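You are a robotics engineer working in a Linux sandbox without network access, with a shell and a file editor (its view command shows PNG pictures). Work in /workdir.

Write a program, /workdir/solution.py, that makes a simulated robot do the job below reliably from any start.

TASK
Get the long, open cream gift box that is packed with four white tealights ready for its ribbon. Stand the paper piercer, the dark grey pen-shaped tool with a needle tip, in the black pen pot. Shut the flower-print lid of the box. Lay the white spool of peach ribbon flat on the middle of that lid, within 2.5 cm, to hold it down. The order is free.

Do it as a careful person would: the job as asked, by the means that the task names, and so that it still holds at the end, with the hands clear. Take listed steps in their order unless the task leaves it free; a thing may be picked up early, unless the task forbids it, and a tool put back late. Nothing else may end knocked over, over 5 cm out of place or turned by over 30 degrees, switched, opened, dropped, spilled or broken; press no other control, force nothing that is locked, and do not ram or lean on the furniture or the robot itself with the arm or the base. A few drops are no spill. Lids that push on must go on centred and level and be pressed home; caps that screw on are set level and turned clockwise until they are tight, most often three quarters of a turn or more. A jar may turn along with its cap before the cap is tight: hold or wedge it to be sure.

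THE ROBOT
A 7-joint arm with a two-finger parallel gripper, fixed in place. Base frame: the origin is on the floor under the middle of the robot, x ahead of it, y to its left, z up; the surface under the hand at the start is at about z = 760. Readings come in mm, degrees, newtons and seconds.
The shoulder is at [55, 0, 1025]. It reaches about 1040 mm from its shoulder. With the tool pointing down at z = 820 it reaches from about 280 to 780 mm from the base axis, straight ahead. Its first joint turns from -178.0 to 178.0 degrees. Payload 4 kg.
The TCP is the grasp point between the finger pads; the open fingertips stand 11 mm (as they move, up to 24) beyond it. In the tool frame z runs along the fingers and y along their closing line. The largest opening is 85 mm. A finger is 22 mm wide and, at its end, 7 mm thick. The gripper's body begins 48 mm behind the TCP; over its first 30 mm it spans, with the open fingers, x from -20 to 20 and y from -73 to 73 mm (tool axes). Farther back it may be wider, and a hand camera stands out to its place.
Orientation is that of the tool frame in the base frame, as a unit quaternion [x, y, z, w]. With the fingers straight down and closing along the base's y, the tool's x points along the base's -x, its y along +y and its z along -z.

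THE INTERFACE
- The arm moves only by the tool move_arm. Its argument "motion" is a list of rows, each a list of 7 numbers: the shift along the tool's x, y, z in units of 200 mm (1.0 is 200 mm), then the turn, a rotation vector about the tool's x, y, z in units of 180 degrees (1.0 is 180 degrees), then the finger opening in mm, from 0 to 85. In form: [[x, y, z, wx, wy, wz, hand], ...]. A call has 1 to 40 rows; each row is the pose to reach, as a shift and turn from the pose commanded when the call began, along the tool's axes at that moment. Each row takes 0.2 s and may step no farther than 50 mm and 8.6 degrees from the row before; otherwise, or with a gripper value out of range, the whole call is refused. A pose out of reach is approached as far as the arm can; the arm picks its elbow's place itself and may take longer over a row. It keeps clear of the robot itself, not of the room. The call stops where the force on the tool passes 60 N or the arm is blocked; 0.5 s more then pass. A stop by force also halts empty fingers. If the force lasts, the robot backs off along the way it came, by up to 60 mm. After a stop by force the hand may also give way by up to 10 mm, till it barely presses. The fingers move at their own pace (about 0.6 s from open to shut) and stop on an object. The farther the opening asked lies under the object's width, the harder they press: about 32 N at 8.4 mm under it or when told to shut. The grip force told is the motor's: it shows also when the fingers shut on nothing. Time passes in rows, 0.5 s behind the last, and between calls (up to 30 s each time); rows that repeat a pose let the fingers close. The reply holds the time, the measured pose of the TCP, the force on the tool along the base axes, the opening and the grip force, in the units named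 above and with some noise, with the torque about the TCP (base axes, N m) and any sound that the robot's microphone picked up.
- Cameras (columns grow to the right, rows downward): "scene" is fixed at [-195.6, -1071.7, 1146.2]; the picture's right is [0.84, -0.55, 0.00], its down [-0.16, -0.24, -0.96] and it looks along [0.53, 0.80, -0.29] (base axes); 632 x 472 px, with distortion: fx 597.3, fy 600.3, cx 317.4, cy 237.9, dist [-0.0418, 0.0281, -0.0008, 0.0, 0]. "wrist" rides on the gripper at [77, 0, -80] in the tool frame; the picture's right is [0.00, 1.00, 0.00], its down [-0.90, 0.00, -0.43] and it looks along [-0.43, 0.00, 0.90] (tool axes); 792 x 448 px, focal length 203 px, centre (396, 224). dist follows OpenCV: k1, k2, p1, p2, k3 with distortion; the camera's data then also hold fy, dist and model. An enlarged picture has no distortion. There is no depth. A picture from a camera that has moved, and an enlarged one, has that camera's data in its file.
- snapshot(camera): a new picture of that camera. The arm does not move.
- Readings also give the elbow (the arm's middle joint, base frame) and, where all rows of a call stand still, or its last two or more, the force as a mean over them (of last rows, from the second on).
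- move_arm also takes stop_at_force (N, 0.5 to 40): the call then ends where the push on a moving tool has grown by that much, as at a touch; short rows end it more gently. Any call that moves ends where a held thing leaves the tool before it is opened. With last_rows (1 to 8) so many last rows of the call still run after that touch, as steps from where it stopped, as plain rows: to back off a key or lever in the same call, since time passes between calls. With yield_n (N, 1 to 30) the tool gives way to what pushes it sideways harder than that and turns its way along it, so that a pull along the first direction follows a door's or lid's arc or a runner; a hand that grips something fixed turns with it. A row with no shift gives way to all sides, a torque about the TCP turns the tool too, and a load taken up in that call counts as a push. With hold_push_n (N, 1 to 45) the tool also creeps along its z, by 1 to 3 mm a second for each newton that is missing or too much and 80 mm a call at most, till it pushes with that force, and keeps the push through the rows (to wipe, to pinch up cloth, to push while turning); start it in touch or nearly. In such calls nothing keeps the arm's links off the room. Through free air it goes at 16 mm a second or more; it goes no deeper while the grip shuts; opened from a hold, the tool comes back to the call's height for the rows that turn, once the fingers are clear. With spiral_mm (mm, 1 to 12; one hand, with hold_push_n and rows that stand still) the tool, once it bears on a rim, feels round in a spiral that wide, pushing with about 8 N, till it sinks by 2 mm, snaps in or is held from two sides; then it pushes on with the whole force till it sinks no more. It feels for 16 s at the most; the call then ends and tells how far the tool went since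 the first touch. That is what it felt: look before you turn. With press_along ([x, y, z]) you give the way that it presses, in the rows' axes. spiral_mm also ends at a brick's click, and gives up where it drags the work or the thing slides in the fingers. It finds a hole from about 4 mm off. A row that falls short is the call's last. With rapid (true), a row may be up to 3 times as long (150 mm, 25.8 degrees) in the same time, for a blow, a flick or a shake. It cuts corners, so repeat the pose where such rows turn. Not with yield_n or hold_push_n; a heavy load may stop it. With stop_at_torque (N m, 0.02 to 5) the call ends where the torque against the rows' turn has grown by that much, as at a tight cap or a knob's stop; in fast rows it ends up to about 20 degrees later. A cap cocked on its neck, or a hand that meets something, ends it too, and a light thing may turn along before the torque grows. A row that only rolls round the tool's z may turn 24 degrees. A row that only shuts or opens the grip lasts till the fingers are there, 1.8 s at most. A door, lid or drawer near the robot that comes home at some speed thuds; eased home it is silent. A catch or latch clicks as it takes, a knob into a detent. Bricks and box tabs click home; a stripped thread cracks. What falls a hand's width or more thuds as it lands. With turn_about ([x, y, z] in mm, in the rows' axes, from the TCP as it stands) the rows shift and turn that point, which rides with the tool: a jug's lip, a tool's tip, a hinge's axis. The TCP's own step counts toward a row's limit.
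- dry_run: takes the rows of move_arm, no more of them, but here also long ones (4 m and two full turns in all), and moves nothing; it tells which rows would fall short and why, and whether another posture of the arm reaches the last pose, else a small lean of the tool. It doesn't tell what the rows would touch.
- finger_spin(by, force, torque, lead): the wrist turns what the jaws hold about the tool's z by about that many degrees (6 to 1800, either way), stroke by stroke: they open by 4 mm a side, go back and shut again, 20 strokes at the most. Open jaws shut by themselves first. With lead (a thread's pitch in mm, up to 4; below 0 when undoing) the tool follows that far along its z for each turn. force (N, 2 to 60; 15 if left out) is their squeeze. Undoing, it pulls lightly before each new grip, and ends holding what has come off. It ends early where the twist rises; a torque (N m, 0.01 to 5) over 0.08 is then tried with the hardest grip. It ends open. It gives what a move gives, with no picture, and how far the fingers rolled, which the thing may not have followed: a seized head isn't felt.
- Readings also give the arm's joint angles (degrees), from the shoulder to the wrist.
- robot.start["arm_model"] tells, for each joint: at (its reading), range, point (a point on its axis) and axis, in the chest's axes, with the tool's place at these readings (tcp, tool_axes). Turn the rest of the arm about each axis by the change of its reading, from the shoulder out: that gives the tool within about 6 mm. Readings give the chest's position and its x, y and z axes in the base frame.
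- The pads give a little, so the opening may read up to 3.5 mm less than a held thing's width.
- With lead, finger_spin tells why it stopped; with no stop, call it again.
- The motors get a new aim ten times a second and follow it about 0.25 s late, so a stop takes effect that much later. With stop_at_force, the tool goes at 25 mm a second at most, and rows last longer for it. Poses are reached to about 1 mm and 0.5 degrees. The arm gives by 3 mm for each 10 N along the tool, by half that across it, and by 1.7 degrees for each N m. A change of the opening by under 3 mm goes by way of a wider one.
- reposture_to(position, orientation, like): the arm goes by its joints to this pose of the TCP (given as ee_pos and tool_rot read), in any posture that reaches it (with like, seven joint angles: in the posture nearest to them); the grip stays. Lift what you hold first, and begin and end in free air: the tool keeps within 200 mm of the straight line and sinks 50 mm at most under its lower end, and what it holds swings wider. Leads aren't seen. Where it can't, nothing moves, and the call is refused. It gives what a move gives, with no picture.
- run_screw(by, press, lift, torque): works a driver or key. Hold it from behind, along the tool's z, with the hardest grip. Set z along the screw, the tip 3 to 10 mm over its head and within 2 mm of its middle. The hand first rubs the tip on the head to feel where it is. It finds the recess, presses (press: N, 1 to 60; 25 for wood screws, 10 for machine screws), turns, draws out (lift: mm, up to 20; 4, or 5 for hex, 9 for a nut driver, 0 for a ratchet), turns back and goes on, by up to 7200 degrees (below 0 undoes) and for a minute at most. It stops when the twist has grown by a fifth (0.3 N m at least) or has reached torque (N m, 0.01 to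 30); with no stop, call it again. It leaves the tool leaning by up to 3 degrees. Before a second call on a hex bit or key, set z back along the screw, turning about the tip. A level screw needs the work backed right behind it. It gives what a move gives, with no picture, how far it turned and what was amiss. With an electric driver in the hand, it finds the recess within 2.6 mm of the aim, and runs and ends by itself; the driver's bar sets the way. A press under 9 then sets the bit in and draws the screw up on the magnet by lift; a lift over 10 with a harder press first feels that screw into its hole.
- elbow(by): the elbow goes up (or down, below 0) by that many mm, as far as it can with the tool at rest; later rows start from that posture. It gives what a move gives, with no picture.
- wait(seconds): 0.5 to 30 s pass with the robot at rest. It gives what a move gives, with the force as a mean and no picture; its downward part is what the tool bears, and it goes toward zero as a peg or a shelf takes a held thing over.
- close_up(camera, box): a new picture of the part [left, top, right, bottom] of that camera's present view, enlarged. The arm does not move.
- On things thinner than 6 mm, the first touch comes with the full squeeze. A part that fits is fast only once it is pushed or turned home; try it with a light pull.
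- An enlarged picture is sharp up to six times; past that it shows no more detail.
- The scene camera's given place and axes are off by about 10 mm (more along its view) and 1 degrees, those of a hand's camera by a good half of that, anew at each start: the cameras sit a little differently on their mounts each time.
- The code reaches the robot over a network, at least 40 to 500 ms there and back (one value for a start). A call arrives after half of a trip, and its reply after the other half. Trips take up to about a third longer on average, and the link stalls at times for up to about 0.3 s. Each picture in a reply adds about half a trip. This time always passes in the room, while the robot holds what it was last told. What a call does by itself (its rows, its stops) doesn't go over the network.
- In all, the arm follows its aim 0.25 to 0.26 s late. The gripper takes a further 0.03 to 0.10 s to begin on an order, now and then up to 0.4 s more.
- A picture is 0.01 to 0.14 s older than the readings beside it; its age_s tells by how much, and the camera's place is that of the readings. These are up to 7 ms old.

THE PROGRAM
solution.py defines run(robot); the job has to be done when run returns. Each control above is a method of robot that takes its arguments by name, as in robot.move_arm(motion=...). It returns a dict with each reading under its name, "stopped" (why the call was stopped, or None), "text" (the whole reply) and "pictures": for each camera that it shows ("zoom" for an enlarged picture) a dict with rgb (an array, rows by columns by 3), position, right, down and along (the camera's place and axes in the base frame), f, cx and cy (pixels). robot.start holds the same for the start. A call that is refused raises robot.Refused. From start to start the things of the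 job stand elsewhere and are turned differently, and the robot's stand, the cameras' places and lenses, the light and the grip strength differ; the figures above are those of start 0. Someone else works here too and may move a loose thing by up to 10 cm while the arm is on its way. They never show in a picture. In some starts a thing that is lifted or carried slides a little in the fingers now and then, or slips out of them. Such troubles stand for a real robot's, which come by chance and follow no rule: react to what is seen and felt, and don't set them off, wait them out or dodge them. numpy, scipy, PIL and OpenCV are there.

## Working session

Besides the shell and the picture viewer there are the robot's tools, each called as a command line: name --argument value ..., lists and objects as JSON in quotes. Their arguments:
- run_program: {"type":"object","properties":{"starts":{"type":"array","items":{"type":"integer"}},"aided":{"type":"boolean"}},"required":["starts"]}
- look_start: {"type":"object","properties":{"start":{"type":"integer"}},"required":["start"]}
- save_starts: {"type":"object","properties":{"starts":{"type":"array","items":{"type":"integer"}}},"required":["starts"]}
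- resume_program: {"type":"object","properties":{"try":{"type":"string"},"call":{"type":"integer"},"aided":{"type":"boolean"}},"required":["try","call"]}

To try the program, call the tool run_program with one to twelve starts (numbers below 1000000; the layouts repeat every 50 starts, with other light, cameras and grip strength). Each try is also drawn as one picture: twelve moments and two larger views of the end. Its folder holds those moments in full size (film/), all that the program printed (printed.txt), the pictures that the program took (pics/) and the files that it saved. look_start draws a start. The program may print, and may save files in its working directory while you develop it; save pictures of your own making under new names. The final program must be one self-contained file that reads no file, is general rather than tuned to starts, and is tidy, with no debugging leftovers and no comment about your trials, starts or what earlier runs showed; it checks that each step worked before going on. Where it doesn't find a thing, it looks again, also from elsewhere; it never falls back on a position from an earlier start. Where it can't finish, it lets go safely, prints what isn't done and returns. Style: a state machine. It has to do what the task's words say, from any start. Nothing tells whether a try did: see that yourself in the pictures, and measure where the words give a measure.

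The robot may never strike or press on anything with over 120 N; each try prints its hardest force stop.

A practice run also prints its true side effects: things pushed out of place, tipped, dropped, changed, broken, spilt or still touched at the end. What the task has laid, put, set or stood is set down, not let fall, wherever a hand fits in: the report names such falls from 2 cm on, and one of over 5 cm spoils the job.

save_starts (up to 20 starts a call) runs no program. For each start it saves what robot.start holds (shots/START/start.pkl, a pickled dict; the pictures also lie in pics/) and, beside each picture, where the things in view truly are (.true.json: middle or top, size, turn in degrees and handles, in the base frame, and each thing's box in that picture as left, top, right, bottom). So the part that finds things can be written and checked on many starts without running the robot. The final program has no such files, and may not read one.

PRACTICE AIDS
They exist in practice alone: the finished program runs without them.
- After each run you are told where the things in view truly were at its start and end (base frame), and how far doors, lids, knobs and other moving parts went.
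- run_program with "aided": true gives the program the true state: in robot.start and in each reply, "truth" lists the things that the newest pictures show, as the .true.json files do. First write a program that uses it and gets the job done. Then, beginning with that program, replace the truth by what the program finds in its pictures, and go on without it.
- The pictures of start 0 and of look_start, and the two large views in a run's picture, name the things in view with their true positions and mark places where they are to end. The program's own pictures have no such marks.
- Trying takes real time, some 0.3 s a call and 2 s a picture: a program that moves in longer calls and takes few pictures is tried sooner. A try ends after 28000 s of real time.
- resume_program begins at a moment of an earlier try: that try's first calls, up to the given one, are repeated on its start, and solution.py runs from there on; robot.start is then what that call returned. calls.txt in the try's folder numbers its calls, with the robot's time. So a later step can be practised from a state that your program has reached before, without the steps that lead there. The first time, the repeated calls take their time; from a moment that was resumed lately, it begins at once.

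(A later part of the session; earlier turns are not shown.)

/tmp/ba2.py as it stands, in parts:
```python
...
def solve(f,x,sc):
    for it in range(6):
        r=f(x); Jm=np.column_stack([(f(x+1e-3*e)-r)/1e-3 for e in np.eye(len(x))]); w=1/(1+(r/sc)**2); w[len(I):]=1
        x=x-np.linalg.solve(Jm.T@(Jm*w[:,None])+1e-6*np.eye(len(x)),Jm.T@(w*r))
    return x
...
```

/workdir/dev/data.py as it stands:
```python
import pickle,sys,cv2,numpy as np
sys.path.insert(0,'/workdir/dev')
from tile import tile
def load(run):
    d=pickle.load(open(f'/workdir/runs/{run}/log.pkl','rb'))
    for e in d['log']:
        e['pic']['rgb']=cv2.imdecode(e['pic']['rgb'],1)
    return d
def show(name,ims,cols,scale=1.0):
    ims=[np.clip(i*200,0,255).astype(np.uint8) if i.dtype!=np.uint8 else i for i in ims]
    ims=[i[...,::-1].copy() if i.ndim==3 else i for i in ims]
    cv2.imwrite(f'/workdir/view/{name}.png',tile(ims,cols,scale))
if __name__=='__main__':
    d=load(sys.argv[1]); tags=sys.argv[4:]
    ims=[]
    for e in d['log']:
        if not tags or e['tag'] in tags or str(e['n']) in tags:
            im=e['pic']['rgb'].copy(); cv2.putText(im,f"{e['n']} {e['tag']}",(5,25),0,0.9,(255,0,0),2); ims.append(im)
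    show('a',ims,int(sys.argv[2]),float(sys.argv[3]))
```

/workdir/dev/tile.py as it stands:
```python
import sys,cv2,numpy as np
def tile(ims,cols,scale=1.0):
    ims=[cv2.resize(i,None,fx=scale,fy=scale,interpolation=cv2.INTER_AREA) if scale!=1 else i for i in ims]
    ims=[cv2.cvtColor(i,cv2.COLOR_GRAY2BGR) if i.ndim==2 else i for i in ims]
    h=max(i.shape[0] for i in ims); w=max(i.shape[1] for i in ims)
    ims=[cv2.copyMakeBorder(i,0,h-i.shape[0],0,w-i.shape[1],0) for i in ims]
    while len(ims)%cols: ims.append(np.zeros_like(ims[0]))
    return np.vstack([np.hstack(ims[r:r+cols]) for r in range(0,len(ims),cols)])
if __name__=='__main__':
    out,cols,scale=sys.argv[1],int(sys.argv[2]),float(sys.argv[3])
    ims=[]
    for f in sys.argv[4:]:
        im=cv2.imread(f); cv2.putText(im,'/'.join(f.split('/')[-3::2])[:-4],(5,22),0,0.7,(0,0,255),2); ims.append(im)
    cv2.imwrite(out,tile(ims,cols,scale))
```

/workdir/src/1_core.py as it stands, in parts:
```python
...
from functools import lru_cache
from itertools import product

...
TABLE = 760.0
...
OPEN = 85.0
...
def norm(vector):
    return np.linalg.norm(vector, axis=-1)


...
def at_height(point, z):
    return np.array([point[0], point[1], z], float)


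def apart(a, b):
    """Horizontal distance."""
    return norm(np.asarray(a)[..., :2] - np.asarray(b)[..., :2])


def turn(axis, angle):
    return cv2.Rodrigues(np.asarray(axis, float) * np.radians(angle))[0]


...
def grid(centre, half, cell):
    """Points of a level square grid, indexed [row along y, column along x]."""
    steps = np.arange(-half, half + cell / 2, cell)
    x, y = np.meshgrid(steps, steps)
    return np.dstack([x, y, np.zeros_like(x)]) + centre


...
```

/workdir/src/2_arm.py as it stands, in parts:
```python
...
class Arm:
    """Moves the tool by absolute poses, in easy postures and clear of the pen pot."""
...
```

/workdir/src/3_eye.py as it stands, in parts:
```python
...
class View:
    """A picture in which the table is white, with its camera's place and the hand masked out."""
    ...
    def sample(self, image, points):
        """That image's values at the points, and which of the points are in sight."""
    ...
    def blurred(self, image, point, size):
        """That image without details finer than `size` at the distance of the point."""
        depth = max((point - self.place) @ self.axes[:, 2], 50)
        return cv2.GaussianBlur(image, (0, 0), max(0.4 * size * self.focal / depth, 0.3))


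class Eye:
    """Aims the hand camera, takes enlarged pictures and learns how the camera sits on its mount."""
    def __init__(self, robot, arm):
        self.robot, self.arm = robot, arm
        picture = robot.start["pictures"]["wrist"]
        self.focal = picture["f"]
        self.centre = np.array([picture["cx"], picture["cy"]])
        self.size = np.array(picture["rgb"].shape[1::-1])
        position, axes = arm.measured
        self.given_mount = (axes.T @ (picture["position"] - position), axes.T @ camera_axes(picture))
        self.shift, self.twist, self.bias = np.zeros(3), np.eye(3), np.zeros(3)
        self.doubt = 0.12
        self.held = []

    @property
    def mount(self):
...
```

run_program --starts '[5,13]' --aided true

```text
start 5: the program ran to its end; ended at 94 s after 64 calls; force stops 0; side effects: peach spool is still touched; peach ribbon is still touched; picture: runs/017_start5/film.png
truly, at the start (base frame, mm): paper piercer middle [362.0, -594.0, 772.0], turned -108.0 degrees; pen pot top [128.0, -496.0, 764.0], turned 135.0 degrees; flowered gift box lid middle [356.0, -507.0, 807.0], turned to 112.9 degrees (shut 0.0, open 135.0); peach ribbon spool middle [551.0, -630.0, 766.0], turned 139.0 degrees; pencil middle [159.0, -487.0, 849.0], turned -163.0 degrees; pen middle [135.0, -468.0, 835.0], turned -105.0 degrees; pen middle [109.0, -475.0, 835.0], turned -43.0 degrees; tealight middle [366.0, -445.0, 774.0], turned -135.0 degrees; marker pen middle [138.0, -509.0, 831.0], turned -119.0 degrees; tealight middle [345.0, -477.0, 774.0], turned -67.0 degrees; pencil middle [97.0, -504.0, 849.0], turned 16.0 degrees; flowered gift box middle [333.0, -492.0, 775.0], turned -123.0 degrees; pen middle [120.0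, -523.0, 835.0], turned 71.0 degrees; tealight middle [324.0, -509.0, 774.0], turned 0.0 degrees; pen pot middle [128.0, -496.0, 809.0], turned 135.0 degrees; tealight middle [303.0, -540.0, 774.0], turned 67.0 degrees
truly, at the end (base frame, mm): paper piercer middle [373.0, -581.0, 770.0], turned -105.0 degrees; pen pot top [128.0, -496.0, 764.0], turned 135.0 degrees; flowered gift box lid middle [338.0, -480.0, 784.0], turned to -0.0 degrees (shut 0.0, open 135.0); peach ribbon spool middle [406.0, -823.0, 801.0], turned 141.0 degrees; green gift box lid middle [419.0, -829.0, 779.0], turned to -0.0 degrees (shut 0.0, open 135.0); green gift box middle [421.0, -831.0, 769.0], turned -132.0 degrees; blue gift box lid middle [492.0, -916.0, 790.0], turned to 30.6 degrees (shut 0.0, open 135.0); blue gift box middle [492.0, -916.0, 769.0], turned -137.0 degrees; finished gift middle [370.0, -680.0, 782.0], turned -172.0 degrees; tape runner middle [272.0, -775.0, 773.0], turned -35.0 degrees; ribbon middle [504.0, -653.0, 769.0], its own corners [[437.0, -808.0, 806.0], [437.0, -808.0, 796.0], [545.0, -620.0, 761.0], [547.0, -621.0, 770.0]], 43% lying open; tealight middle [611.0, -765.0, 771.0], turned 69.0 degrees; grid pad middle [341.0, -597.0, 763.0], turned -131.0 degrees; ink pad lid middle [205.0, -969.0, 773.0], turned -135.0 degrees; bone folder middle [240.0, -651.0, 768.0], turned 170.0 degrees; ink pad middle [205.0, -969.0, 767.0], turned -135.0 degrees
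truly, parts that move: flowered gift box lid turns from 0 (shut) to 135 (open) degrees: 112.9 at the start, -0 to 112.9 on the way, -0 at the end; green gift box lid turns from 0 (shut) to 135 (open) degrees: -0 at the start, -0 to -0 on the way, -0 at the end; blue gift box lid turns from 0 (shut) to 135 (open) degrees: 30.6 at the start, 30.6 to 30.6 on the way, 30.6 at the end
grip 4.5 0 -62 35 down True -0.9 open [-0.7, 0.3, -0.3] 85.1 | True twisted [0.1, -0.2, 0.0] 82.2 | 0 
start [-0.1, 0.5, 0.6] [11, 13, -2] | o10 [0.7, 0.2, -1.2] [11, 13, -2] | up [-1.0, 0.1, -0.9] [11, 13, -2] | 40 [1.1, 0.3, -0.8] [11, 13, -2] | 80 [-0.8, 1.6, -1.7] [11, 13, -2] | 120 [0.3, -0.1, -0.9] [11, 13, -2] | 150 [-0.4, 0.4, -0.4] [11, 13, -2] | 180 [0.7, -0.6, -0.5] [11, 13, -2] | 210 [0.2, -0.4, -1.0] [11, 13, -2] | 240 [0.3, 0.6, 0.4] [11, 13, -2] |

start 13: the program ran to its end; ended at 94 s after 68 calls; force stops 0; side effects: peach spool is still touched; peach ribbon is still touched; picture: runs/017_start13/film.png
truly, at the start (base frame, mm): paper piercer middle [365.0, -600.0, 772.0], turned -109.0 degrees; pen pot top [214.0, -444.0, 764.0], turned -13.0 degrees; flowered gift box lid middle [360.0, -512.0, 808.0], turned to 110.0 degrees (shut 0.0, open 135.0); peach ribbon spool middle [515.0, -438.0, 767.0], turned 54.0 degrees; pencil middle [235.0, -420.0, 849.0], turned -132.0 degrees; pen middle [206.0, -417.0, 835.0], turned -77.0 degrees; pen middle [241.0, -451.0, 835.0], turned 169.0 degrees; pencil middle [192.0, -468.0, 849.0], turned 49.0 degrees; pen middle [223.0, -471.0, 835.0], turned 107.0 degrees; marker pen middle [198.0, -438.0, 831.0], turned 94.0 degrees; pen pot middle [214.0, -444.0, 809.0], turned -13.0 degrees; tealight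 middle [371.0, -450.0, 776.0], turned -135.0 degrees; tealight middle [349.0, -481.0, 775.0], turned -68.0 degrees; flowered gift box middle [339.0, -497.0, 776.0], turned -124.0 degrees; tealight middle [328.0, -513.0, 775.0], turned -1.0 degrees; tealight middle [307.0, -544.0, 775.0], turned 66.0 degrees
truly, at the end (base frame, mm): paper piercer middle [430.0, -560.0, 770.0], turned -112.0 degrees; peach ribbon spool middle [701.0, -252.0, 794.0], turned 106.0 degrees; ribbon middle [696.0, -261.0, 792.0], its own corners [[735.0, -257.0, 798.0], [735.0, -257.0, 789.0], [641.0, -367.0, 763.0], [633.0, -365.0, 769.0]], 38% lying open; chipboard tag middle [757.0, -290.0, 761.0], turned -139.0 degrees; chipboard tag middle [601.0, -304.0, 761.0], turned -141.0 degrees; score board middle [710.0, -138.0, 767.0], turned -135.0 degrees; chipboard tag middle [640.0, -371.0, 761.0], turned -123.0 degrees; chipboard tag middle [541.0, -258.0, 761.0], turned -127.0 degrees; bead pot lid middle [579.0, -497.0, 784.0], turned -126.0 degrees; piercing mat middle [827.0, -7.0, 764.0], turned -131.0 degrees; bead pot middle [582.0, -499.0, 773.0], turned -126.0 degrees
truly, parts that move: flowered gift box lid turns from 0 (shut) to 135 (open) degrees: 110 at the start, -0 to 110 on the way, -0 at the end; punch lever turns from 0 (shut) to 20 (open) degrees: -0 at the start, -0 to -0 on the way, -0 at the end; press crank turns from 0 (shut) to 360 (open) degrees: -0 at the start, -0 to -0 on the way, -0 at the end
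grip 17.5 190 242 0 down True -0.6 open [-0.1, 0.9, 0.9] 85.0 | True twisted [-1.2, -1.0, 1.8] 82.6 | 0 
start [-0.1, -0.4, 2.3] [7, -6, -3] | 10 [-0.1, -1.0, -1.5] [8, 0, -3] | 20 [-0.5, -0.7, 0.3] [10, 4, -3] | 40 [-0.1, -0.3, 0.2] [10, 4, -3] | 70 [0.1, -0.3, -0.1] [10, 4, -3] | 100 [0.5, -0.2, 0.0] [10, 4, -3] | 130 [0.7, -0.3, 0.6] [10, 4, -3] | 160 [-0.4, -0.5, -0.1] [10, 4, -3] | 190 [-0.3, 0.8, -0.4] [10, 4, -3] | 220 [-0.1, 0.0, 0.1] [10, 4, -3] | 250 [0.3, 0.3, -0.6] [10, 4, -3] |
```

```bash
cd /workdir; python - <<'EOF'
import sys; sys.path.insert(0,'dev')
from data import *
ims=[]
for r in ('017_start13','017_start5'):
    d=load(r)
    es=[e for e in d['log'] if e['tag']=='draw']
    for e in es:
        tr={t['name']:t for t in e['truth'] or []}
        print(r[4:],e['n'],e['camera'],[(k[:8],tr[k].get('centre')) for k in('paper piercer','flowered gift box','grid pad') if k in tr])
    w=[e for e in es if e['camera']=='wrist']
    for e in [w[i] for i in (1,3,5,6,8,9)]:
        im=e['pic']['rgb'].copy(); cv2.putText(im,f"{r[4:]} {e['n']}",(5,25),0,0.9,(255,0,0),2); ims.append(im)
show('a',ims,3,0.65)
EOF
```

```text
start13 27 wrist [('paper pi', [427.0, -570.0, 770.0]), ('flowered', [347.0, -501.0, 774.0])]
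start13 28 scene [('paper pi', [427.0, -570.0, 770.0]), ('flowered', [347.0, -501.0, 774.0])]
start13 31 wrist [('paper pi', [428.0, -564.0, 770.0]), ('flowered', [347.0, -496.0, 774.0])]
start13 32 scene [('paper pi', [428.0, -564.0, 770.0]), ('flowered', [347.0, -496.0, 774.0])]
start13 35 wrist [('paper pi', [430.0, -560.0, 770.0]), ('flowered', [348.0, -492.0, 774.0])]
start13 36 scene [('paper pi', [430.0, -560.0, 770.0]), ('flowered', [348.0, -492.0, 774.0])]
start13 39 wrist [('paper pi', [430.0, -560.0, 770.0]), ('flowered', [348.0, -492.0, 774.0])]
start13 40 scene [('paper pi', [430.0, -560.0, 770.0]), ('flowered', [348.0, -492.0, 774.0])]
start13 43 wrist [('paper pi', [430.0, -560.0, 770.0]), ('flowered', [348.0, -492.0, 774.0])]
start13 44 scene [('paper pi', [430.0, -560.0, 770.0]), ('flowered', [348.0, -492.0, 774.0])]
start13 47 wrist [('paper pi', [430.0, -560.0, 770.0])]
start13 48 scene [('paper pi', [430.0, -560.0, 770.0])]
start13 51 wrist [('paper pi', [430.0, -560.0, 770.0])]
start13 52 scene [('paper pi', [430.0, -560.0, 770.0])]
start13 55 wrist [('paper pi', [430.0, -560.0, 770.0])]
start13 56 scene [('paper pi', [430.0, -560.0, 770.0])]
start13 59 wrist [('paper pi', [430.0, -560.0, 770.0])]
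start13 60 scene [('paper pi', [430.0, -560.0, 770.0])]
start13 63 wrist [('paper pi', [430.0, -560.0, 770.0])]
start13 64 scene [('paper pi', [430.0, -560.0, 770.0])]
start13 67 wrist [('paper pi', [430.0, -560.0, 770.0])]
start13 68 scene [('paper pi', [430.0, -560.0, 770.0])]
start5 27 wrist [('paper pi', [373.0, -581.0, 770.0]), ('grid pad', [341.0, -597.0, 762.0])]
start5 28 scene [('paper pi', [373.0, -581.0, 770.0]), ('grid pad', [341.0, -597.0, 762.0])]
start5 31 wrist [('paper pi', [373.0, -581.0, 770.0]), ('grid pad', [341.0, -597.0, 763.0])]
start5 32 scene [('paper pi', [373.0, -581.0, 770.0]), ('grid pad', [341.0, -597.0, 763.0])]
start5 35 wrist [('paper pi', [373.0, -581.0, 770.0])]
start5 36 scene [('paper pi', [373.0, -581.0, 770.0])]
start5 39 wrist [('paper pi', [373.0, -581.0, 770.0])]
start5 40 scene [('paper pi', [373.0, -581.0, 770.0])]
start5 43 wrist [('paper pi', [373.0, -581.0, 770.0])]
start5 44 scene [('paper pi', [373.0, -581.0, 770.0])]
start5 47 wrist [('paper pi', [373.0, -581.0, 770.0]), ('grid pad', [341.0, -597.0, 763.0])]
start5 48 scene [('paper pi', [373.0, -581.0, 770.0]), ('grid pad', [341.0, -597.0, 763.0])]
start5 51 wrist [('paper pi', [373.0, -581.0, 770.0]), ('grid pad', [341.0, -597.0, 763.0])]
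start5 52 scene [('paper pi', [373.0, -581.0, 770.0]), ('grid pad', [341.0, -597.0, 763.0])]
start5 55 wrist [('paper pi', [373.0, -581.0, 770.0]), ('grid pad', [341.0, -597.0, 762.0])]
start5 56 scene [('paper pi', [373.0, -581.0, 770.0]), ('grid pad', [341.0, -597.0, 762.0])]
start5 59 wrist [('paper pi', [373.0, -581.0, 770.0]), ('grid pad', [341.0, -597.0, 763.0])]
start5 60 scene [('paper pi', [373.0, -581.0, 770.0]), ('grid pad', [341.0, -597.0, 763.0])]
start5 63 wrist [('paper pi', [373.0, -581.0, 770.0]), ('grid pad', [341.0, -597.0, 763.0])]
start5 64 scene [('paper pi', [373.0, -581.0, 770.0]), ('grid pad', [341.0, -597.0, 763.0])]
```

View /workdir/view/a.png

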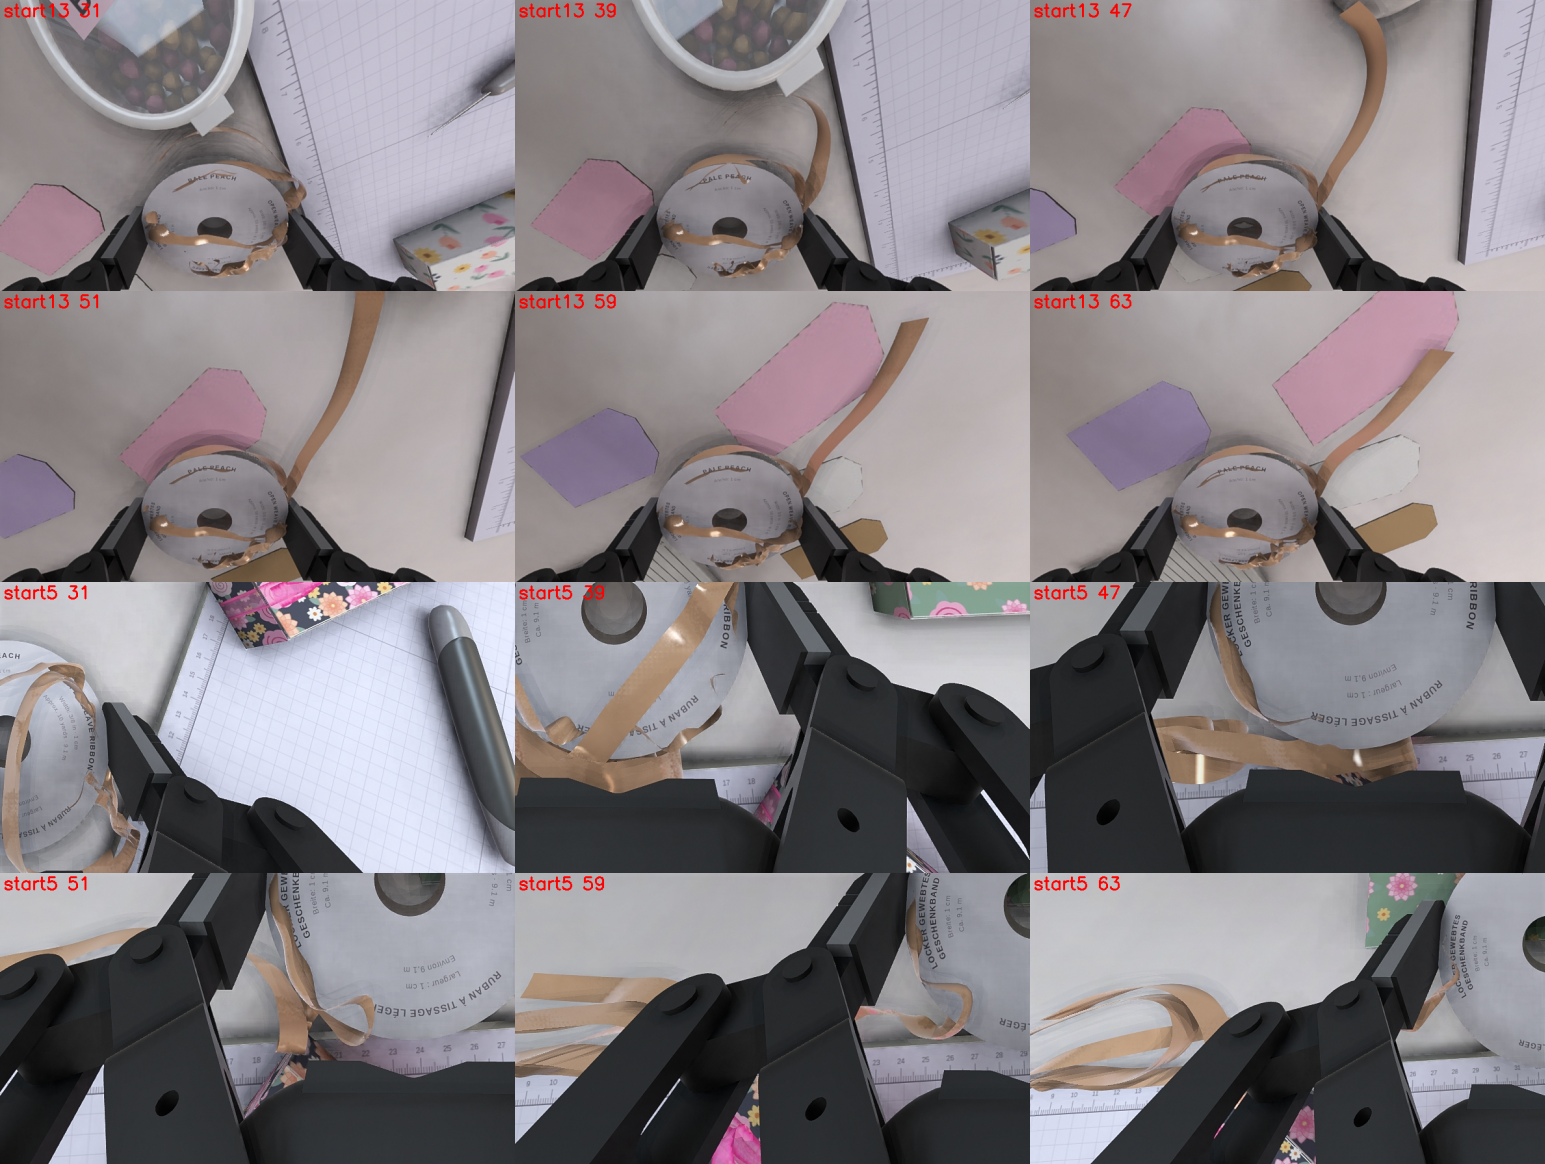

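```bash
cd /workdir; cat /tmp/ba.py; grep -h "^stage" runs/0{08,09,12}*/trace.txt | cut -c1-60 | head -30; cat > dev/off.py <<'EOF'
"""offline access to the logged pictures through the program's own classes"""
import sys,glob,pickle,types,numpy as np,cv2,os
sys.path.insert(0,'/workdir/dev')
from data import load,show
SRC=sorted(f for f in glob.glob('/workdir/src/*.py') if os.path.basename(f)[0] in '1234567')
exec(compile(''.join(open(f).read() for f in SRC),'sol','exec'),globals())
RUNS=['008_start3','008_start4']+['009_start%d'%i for i in (0,1,2,5,6,10,12,16,20,27,29)]+['012_start%d'%i for i in (0,7,8,9,11,13,14,15)]
class Fake:
    def __init__(s,start): s.start=start
def session(run):
    d=load(run); r=Fake(d['start']); arm=Arm(r); eye=Eye(r,arm)
    def views(*tags):
        out=[]
        for e in d['log']:
            if e['tag'] in tags and e['camera']=='wrist':
                v=View(eye,e['pic'],min(e['width'],OPEN)); v.e=e; out.append(v)
        return out
    return d,arm,eye,views
EOF
OMP_NUM_THREADS=1 python - <<'EOF'
import sys; sys.path.insert(0,'/workdir/dev')
from off import *
ims=[]
for run in ('009_start10','012_start9'):
    d,arm,eye,views=session(run)
    G=grid(np.array([450,-450,765.]),650,1.6); acc=np.zeros(G.shape); w=np.zeros(G.shape[:2])
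    for v in views('survey'):
        c,s=v.sample(v.colour,G); q=s/norm(G-v.place); acc[q>w]=c[q>w]; w=np.maximum(w,q)
    ims.append(acc[::-1].astype(np.float32))
show('a',ims,2,1)
EOF
```

```text
import pickle,numpy as np,cv2,sys
from scipy.spatial.transform import Rotation as Ro
from scipy.optimize import least_squares
np.set_printoptions(suppress=True,linewidth=200,precision=2)
def cam(z):
    R=np.column_stack([z['right'],z['down'],z['along']]); u,_,vt=np.linalg.svd(R); return u@vt,np.array(z['position'])
def solve(f,x,sc):
    for it in range(6):
        r=f(x); Jm=np.column_stack([(f(x+1e-3*e)-r)/1e-3 for e in np.eye(len(x))]); w=1/(1+(r/sc)**2); w[len(I):]=1
        x=x-np.linalg.solve(Jm.T@(Jm*w[:,None])+1e-6*np.eye(len(x)),Jm.T@(w*r))
    return x
for st in (2,5,27,4):
    L=pickle.load(open(f'runs/007_start{st}/log.pkl','rb'))[3:12]
    lid=[t for e in L for t in e['truth'] if t['name']=='flowered gift box lid'][0]; c=np.array(lid['pivot'])
    Z=[e['pictures']['zoom'] for e in L]
    print('start',st,'mount',[np.round(e['R'].T@(z['position']-e['p']),1).tolist() for e,z in zip(L,Z)][:9:2])
    res=0.6; g=np.arange(-230,230,res); X,Y=np.meshgrid(c[0]+g,c[1]+g); P=np.stack([X,Y,X*0+765],-1)
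    sift=cv2.SIFT_create(contrastThreshold=0.02); F=[]
    for z in Z:
        R,t=cam(z); d=(P-t)@R; u=(z['cx']+z['f']*d[...,0]/d[...,2]).astype('f'); v=(z['cy']+z['f']*d[...,1]/d[...,2]).astype('f')
        im=cv2.remap(cv2.cvtColor(z['rgb'],cv2.COLOR_RGB2GRAY),u-.5,v-.5,cv2.INTER_CUBIC)
        m=cv2.erode(((u>2)&(u<790)&(v>2)&(v<446)&(im>25)).astype(np.uint8),np.ones((5,5)))
        k,de=sift.detectAndCompute(im,m); xy=np.array([p.pt for p in k])-.25
        W=np.column_stack([c[0]+g[0]+xy[:,0]*res,c[1]+g[0]+xy[:,1]*res,np.full(len(xy),765)])
        d=(W-t)@R; F.append((W,de,d/d[:,2:]))
    I,J,A,B=[],[],[],[]
    for i in range(9):
        for j in range(i):
            for m,n in cv2.BFMatcher().knnMatch(F[i][1],F[j][1],k=2):
                if m.distance<0.7*n.distance and np.linalg.norm(F[i][0][m.queryIdx]-F[j][0][m.trainIdx])<40:
                    I.append(i);J.append(j);A.append(F[i][2][m.queryIdx]);B.append(F[j][2][m.trainIdx])
    I,J,A,B=map(np.array,(I,J,A,B)); print(len(I)); k=np.random.default_rng(0).permutation(len(I))[:1500]; I,J,A,B=I[k],J[k],A[k],B[k]
    Rs=np.array([cam(z)[0] for z in Z]); ts=np.array([cam(z)[1] for z in Z])
    def rays(x,idx,D):
        D=D.copy()
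        if len(x)>6:
            D[:,:2]=(D[:,:2]+x[7:9]/1000)*(1+x[6]/100); D[:,:2]*=1+x[9]/100*(D[:,:2]**2).sum(1,keepdims=True)
        o=ts+Rs@x[:3]; RR=Rs@Ro.from_rotvec(x[3:6],degrees=True).as_matrix()
        if len(x)>10:
            e=x[10:].reshape(9,6); o=o+e[:,:3]; RR=Ro.from_rotvec(e[:,3:]/5,degrees=True).as_matrix()@RR
        return o[idx],np.einsum('nij,nj->ni',RR[idx],D)
    def f(x):
        o1,d1=rays(x,I,A);o2,d2=rays(x,J,B); n=np.cross(d1,d2); n/=np.linalg.norm(n,axis=1,keepdims=True)
        r=((o2-o1)*n).sum(1)
        return np.r_[r,x[10:]*0.5,x[7:9]*10]
    x=np.zeros(6)
    for n in (6,10,64):
        x=np.r_[x,np.zeros(n-len(x))]
        for sc in (2,0.3): x=solve(f,x,sc)
        r=f(x)[:len(I)]
        o1,d1=rays(x,I,A);o2,d2=rays(x,J,B); nn=np.cross(d1,d2); s=(np.cross(o2-o1,d2)*nn).sum(1)/(nn*nn).sum(1); Q=o1+d1*s[:,None]
        h,b=np.histogram(Q[np.abs(r)<.4,2],np.arange(750,790,.5))
        print(' ',n,len(I),x[:10],'median',np.median(np.abs(r)).round(3),'z modes',b[np.argsort(-h)[:4]]+.25)
        if n==64: print('    view err',x[10:].reshape(9,6).std(0)/[1,1,1,5,5,5])
stage 4.342129735718466 460 -350 240
stage 4.007941462272131 100 -500 15
stage 3.9798941259764793 100 -590 0
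stage 3.8185876635077722 70 -620 0
stage 4.28882142613719 220 -440 195
stage 4.035360004390348 160 -500 195
stage 3.937633698257182 130 -530 195
stage 4.075787402910121 520 -380 45
stage 4.187940893914584 520 -380 45
stage 3.856014476155102 70 -620 0
stage 4.059432235123097 460 -260 240
stage 4.09288173972058 70 -530 0
stage 4.30280937360688 220 -350 195
stage 4.028062789322255 40 -560 0
stage 4.211439327723571 310 -380 210
stage 3.3254457076048283 310 -380 210
stage 4.239661339479764 190 -470 195
stage 3.9099170459254604 40 -560 0
stage 4.325057518937285 70 -650 345
stage 4.166265805799062 40 -590 0
stage 4.316413288853583 220 -440 195
stage 4.282163212676246 430 -140 105
stage 3.980055405579979 460 -350 45
```

View /workdir/view/a.png

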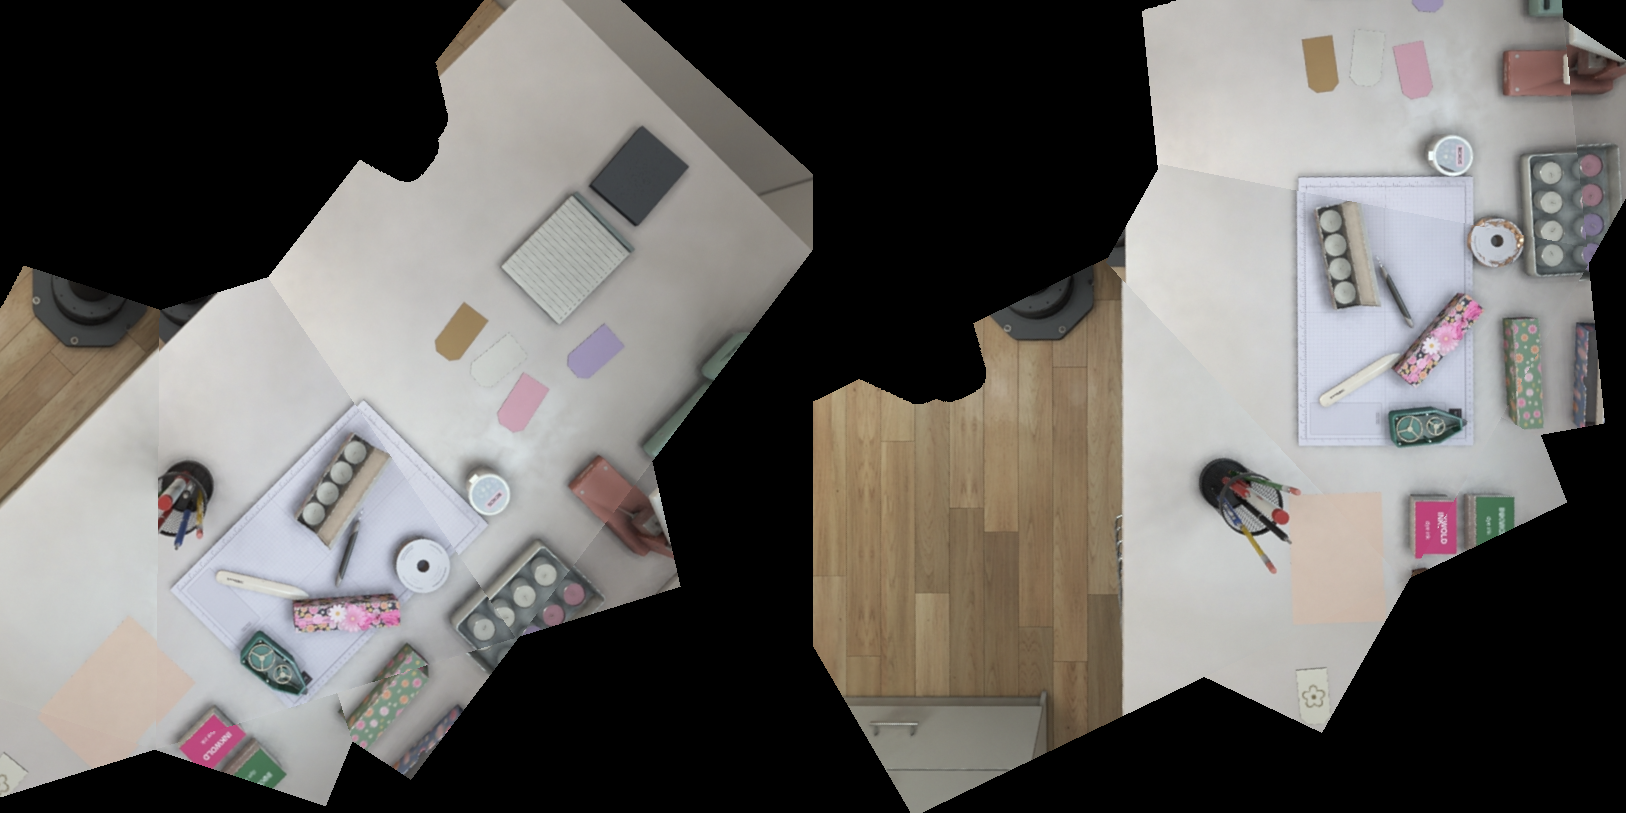

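```bash
cd /workdir; OMP_NUM_THREADS=1 python - <<'EOF'
import sys; sys.path.insert(0,'/workdir/dev')
from off import *
ims=[]
for run in ('009_start10','012_start9','012_start14'):
    d,arm,eye,views=session(run)
    for tg,k in (('box',0),('shut',1),('piercer',2),('pot',0)):
        v=views(tg)[k]; ims.append(v.e['pic']['rgb'])
    if run=='012_start9':
        kn=views('box')[0].e['known']
        for n in ('flowered gift box lid','flowered gift box','tealight','paper piercer','pen pot','peach ribbon spool'): print(kn[n])
        for t in kn['pens'] if 'pens' in kn else views('pot')[-1].e['known']['pens']: print({k:t[k] for k in('name','centre','size','yaw','tilt')})
ims=[ims[i+4*j] for i in range(4) for j in range(3)]
show('a',ims,3,0.7)
EOF
```

```text
{'name': 'flowered gift box lid', 'centre': [665.0, -207.0, 806.0], 'handles': [[672.0, -205.0, 822.0]], 'moves': 'turns', 'axis': [-0.19, 0.98, 0.0], 'pivot': [659.0, -208.0, 785.0], 'now': 110.7, 'shut_open': [0.0, 135.0]}
{'name': 'flowered gift box', 'centre': [639.0, -212.0, 775.0], 'size': [162.0, 40.0, 19.0], 'yaw': -79.0, 'tilt': 0, 'foot_top_z': [765.0, 784.0]}
{'name': 'tealight', 'centre': [650.0, -268.0, 773.0], 'size': [36.0, 36.0, 15.0], 'yaw': 111.0, 'tilt': 0, 'foot_top_z': [766.0, 781.0]}
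{'name': 'paper piercer', 'centre': [730.0, -265.0, 771.0], 'size': [133.0, 10.0, 10.0], 'yaw': -63.0, 'tilt': 0, 'foot_top_z': [765.0, 776.0]}
{'name': 'pen pot', 'top': [463.0, -578.0, 764.0], 'size': [55.0, 55.0], 'yaw': -168.0}
{'name': 'peach ribbon spool', 'centre': [892.0, -187.0, 766.0], 'size': [83.0, 83.0, 13.0], 'yaw': 2.0, 'tilt': 0, 'foot_top_z': [760.0, 773.0]}
{'name': 'pen', 'centre': [443.0, -557.0, 835.0], 'size': [142.0, 12.0, 10.0], 'yaw': -48.0, 'tilt': 83}
{'name': 'pencil', 'centre': [472.0, -548.0, 849.0], 'size': [172.0, 8.0, 8.0], 'yaw': -106.0, 'tilt': 83}
{'name': 'pen', 'centre': [435.0, -583.0, 835.0], 'size': [142.0, 12.0, 10.0], 'yaw': 14.0, 'tilt': 97}
{'name': 'pencil', 'centre': [453.0, -608.0, 849.0], 'size': [172.0, 8.0, 8.0], 'yaw': 73.0, 'tilt': 96}
{'name': 'marker pen', 'centre': [480.0, -577.0, 831.0], 'size': [135.0, 20.0, 18.0], 'yaw': -62.0, 'tilt': 90}
{'name': 'pen', 'centre': [481.0, -600.0, 835.0], 'size': [142.0, 12.0, 10.0], 'yaw': 128.0, 'tilt': 91}
```

View /workdir/view/a.png

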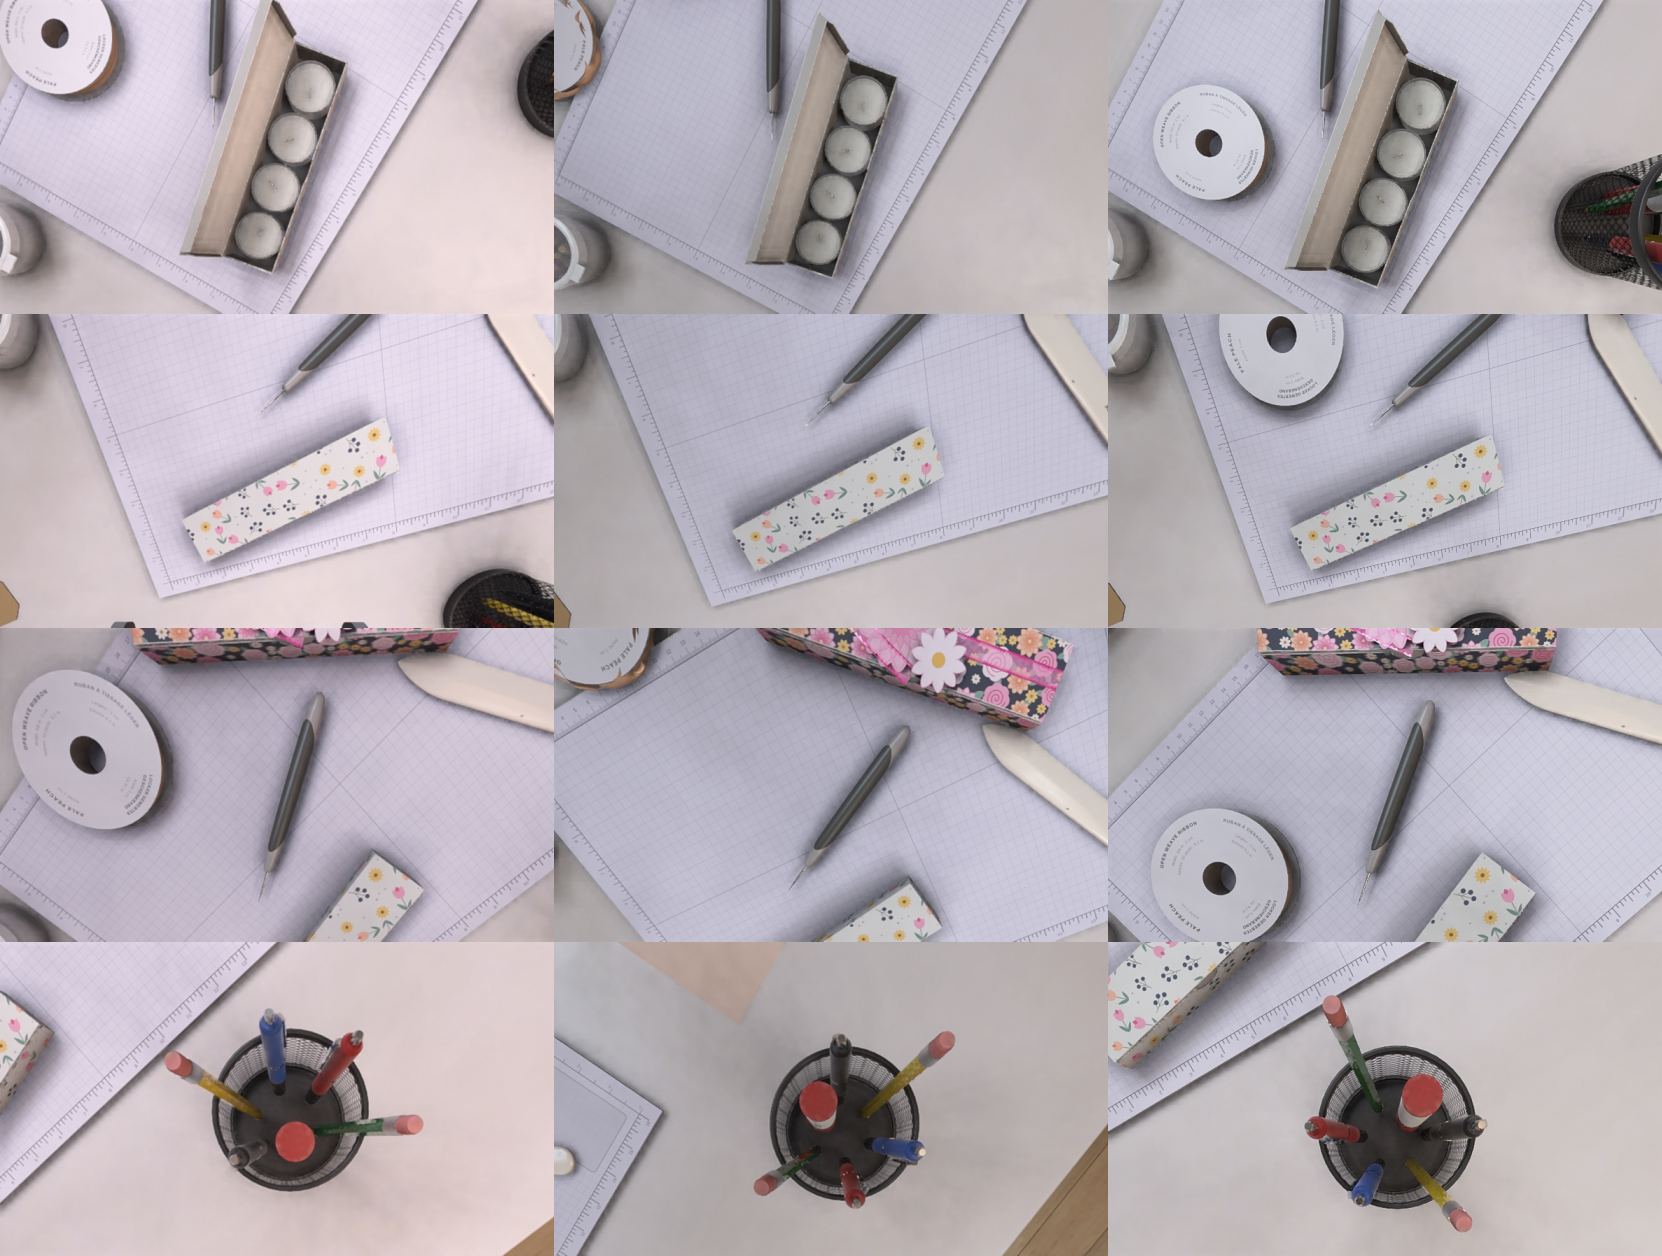

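```bash
cd /workdir; python - <<'EOF'
s=open('src/3_eye.py').read()
s=s.replace('''        self.doubt = 0.12
        self.held = []
''','''        self.doubt = 0.12
        self.held = []
        self.matches = []
''')
s+='''
    def landmarks(self, view, centre):
        """Distinct spots round that centre: their places on the table, descriptors and sight rays."""
        points = grid(at_height(centre, TABLE + 5), 210, 0.6)
        grey, seen = view.sample(view.blurred(view.grey, centre, 0.6), points)
        keys, descriptors = cv2.SIFT_create(1500, contrastThreshold=0.02).detectAndCompute(
            np.clip(grey * 200, 0, 255).astype(np.uint8), cv2.erode(seen.astype(np.uint8), np.ones((9, 9))))
        places = points[0, 0] + 0.6 * np.array([(key.pt[0] - 0.25, key.pt[1] - 0.25, 0) for key in keys]).reshape(-1, 3)
        return places, descriptors, (places - view.place) @ view.axes

    def calibrate(self, views, centre):
        """Adjust the camera's seat until the rays toward the same spots meet."""
        marked = [(view, *self.landmarks(view, centre)) for view in views]
        for pair in combinations([entry for entry in marked if len(entry[1]) > 10], 2):
            (_, places_a, descriptors_a, _), (_, places_b, descriptors_b, _) = pair
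            found = [(best.queryIdx, best.trainIdx)
                     for best, second in cv2.BFMatcher().knnMatch(descriptors_a, descriptors_b, k=2)
                     if best.distance < 0.7 * second.distance
                     and apart(places_a[best.queryIdx], places_b[best.trainIdx]) < 45]
            for indices in found[::len(found) // 120 + 1]:
                self.matches.append([np.column_stack([view.given_axes, view.given_place, rays[index]])
                                     for (view, _, _, rays), index in zip(pair, indices)])
        if len(self.matches) < 60:
            return False
        matches = np.array(self.matches)
        axes, places, rays = matches[..., :3], matches[..., 3], matches[..., 4]

        def misses(seat):
            starts = places + axes @ seat[:3]
            ways = np.einsum("...ij,...j->...i", axes, rays @ turn(seat[3:], 1).T)
            across = np.cross(ways[:, 0], ways[:, 1])
            return np.sum((starts[:, 1] - starts[:, 0]) * across, axis=1) / norm(across)

        seat, prior = np.zeros(6), np.diag([0.02] * 3 + [2.0] * 3)
        for tolerance in np.geomspace(4, 0.3, 12):
            miss = misses(seat)
            slopes = np.column_stack([(misses(seat + step) - miss) / 1e-3 for step in np.eye(6) * 1e-3])
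            weighted = slopes.T / (1 + (miss / tolerance) ** 2)
            seat -= np.linalg.solve(weighted @ slopes + prior, weighted @ miss + prior @ seat)
        self.shift, self.twist = seat[:3], turn(seat[3:], 1)
        self.doubt = 0.04
        return np.median(abs(misses(seat))) < 0.8
'''
open('src/3_eye.py','w').write(s)
s=open('src/1_core.py').read().replace('from itertools import product','from itertools import combinations, product'); open('src/1_core.py','w').write(s)
EOF
cat > /tmp/cal.py <<'EOF'
import sys; sys.path.insert(0,'/workdir/dev')
from off import *
import time
np.set_printoptions(suppress=True,precision=2,linewidth=200)
out={}
for run in RUNS:
    d,arm,eye,views=session(run); t=time.time()
    vs=views('calib','box'); c=np.array(vs[-1].e['known']['flowered gift box']['centre'])
    ok=eye.calibrate(vs,c); a=np.r_[eye.shift,Rotation.from_matrix(eye.twist).as_rotvec(degrees=True)]; n=len(eye.matches); t=time.time()-t
    eye.calibrate(views('shut')+views('calib')+views('piercer')[:3],c); b=np.r_[eye.shift,Rotation.from_matrix(eye.twist).as_rotvec(degrees=True)]
    print(run,ok,n,a,b-a,round(t,1)); out[run]=(a,b)
pickle.dump(out,open('/tmp/cal.pkl','wb'))
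EOF
OMP_NUM_THREADS=1 timeout 550 python /tmp/cal.py
```

```text
008_start3 True 665 [ 5.1   5.6   0.76 -0.03 -0.18  0.22] [ 0.33 -0.03  0.47  0.   -0.03 -0.09] 0.9
008_start4 True 811 [ 2.35  5.29 -4.58  0.6   0.26 -0.37] [-0.05 -0.12 -0.06 -0.02 -0.02  0.16] 0.8
009_start0 True 677 [-2.88 -3.91 -1.48  0.03  0.35 -0.15] [-0.3  -0.63  0.39 -0.1   0.01  0.14] 0.8
009_start1 True 806 [-0.12  1.93 -2.1  -0.66 -0.09 -0.03] [ 0.02  0.23  0.12  0.02 -0.03  0.15] 0.8
009_start2 True 460 [ 5.91  0.92  0.41  0.18 -0.35 -0.77] [-0.95  0.6   0.3   0.09  0.08  0.31] 0.7
009_start5 True 586 [-1.47  1.76  2.45  0.07 -0.12 -0.15] [ 0.06 -0.29  0.22 -0.04  0.01 -0.07] 0.7
009_start6 True 553 [-2.06 -1.15  3.54 -0.5  -0.12 -0.08] [ 0.12  0.2  -0.2   0.03  0.01 -0.12] 0.8
009_start10 True 738 [-3.48  0.1   5.16  0.18 -0.5   0.08] [-0.49 -0.43 -0.31 -0.1   0.1  -0.15] 0.8
009_start12 True 815 [-4.27 -2.64 -4.09 -0.17  0.14 -0.16] [ 0.35 -0.06 -0.64 -0.07 -0.02 -0.19] 0.8
009_start16 True 694 [ 3.21 -2.78 -4.62  1.15  0.28 -0.8 ] [-1.13  0.17  0.77  0.01  0.    0.86] 0.8
009_start20 True 816 [ 2.15  2.01  1.91  0.09 -0.59 -0.33] [ 0.03  0.04 -0.49 -0.    0.   -0.02] 0.8
009_start27 True 585 [  1.51   4.46 -12.49   0.58   0.68  -0.77] [ 0.04 -0.87  2.11 -0.12 -0.06  0.18] 0.8
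009_start29 True 584 [-2.34 -2.92  8.94  0.42  0.43  0.07] [-0.4  -0.25 -0.17 -0.04  0.05  0.05] 0.8
012_start0 True 764 [-2.9  -4.2  -1.73 -0.04  0.31 -0.01] [-0.3  -0.58  0.61 -0.06  0.04  0.05] 0.8
012_start7 True 812 [-1.94  2.69 -0.3  -0.08  0.57 -0.02] [-0.3   0.4  -0.14  0.07  0.11 -0.22] 0.8
012_start8 True 608 [-3.16 -0.47 -4.57 -0.37 -0.05 -0.47] [-0.18 -0.26  0.45 -0.04  0.05 -0.11] 0.8
012_start9 True 573 [-5.9  -2.42 -4.8   0.37  0.27  0.13] [ 0.86 -3.06  1.83 -0.63 -0.17 -0.07] 0.8
012_start11 True 679 [-2.77 -4.3  -4.99  0.62  0.08  0.24] [ 0.46  0.19  0.47  0.07 -0.02 -0.26] 0.8
012_start13 True 549 [-3.29  0.94 14.    0.1   0.01  0.15] [-0.04  0.53  0.19  0.15 -0.01 -0.04] 0.8
012_start14 True 750 [-3.37 -7.4   4.29  0.35 -0.36 -0.2 ] [-0.11  0.29 -0.49  0.05  0.04 -0.05] 0.9
012_start15 True 810 [-1.87 -0.57 15.72 -0.28 -0.17  0.13] [ 0.07 -0.83  0.13 -0.17  0.02 -0.09] 0.9
```

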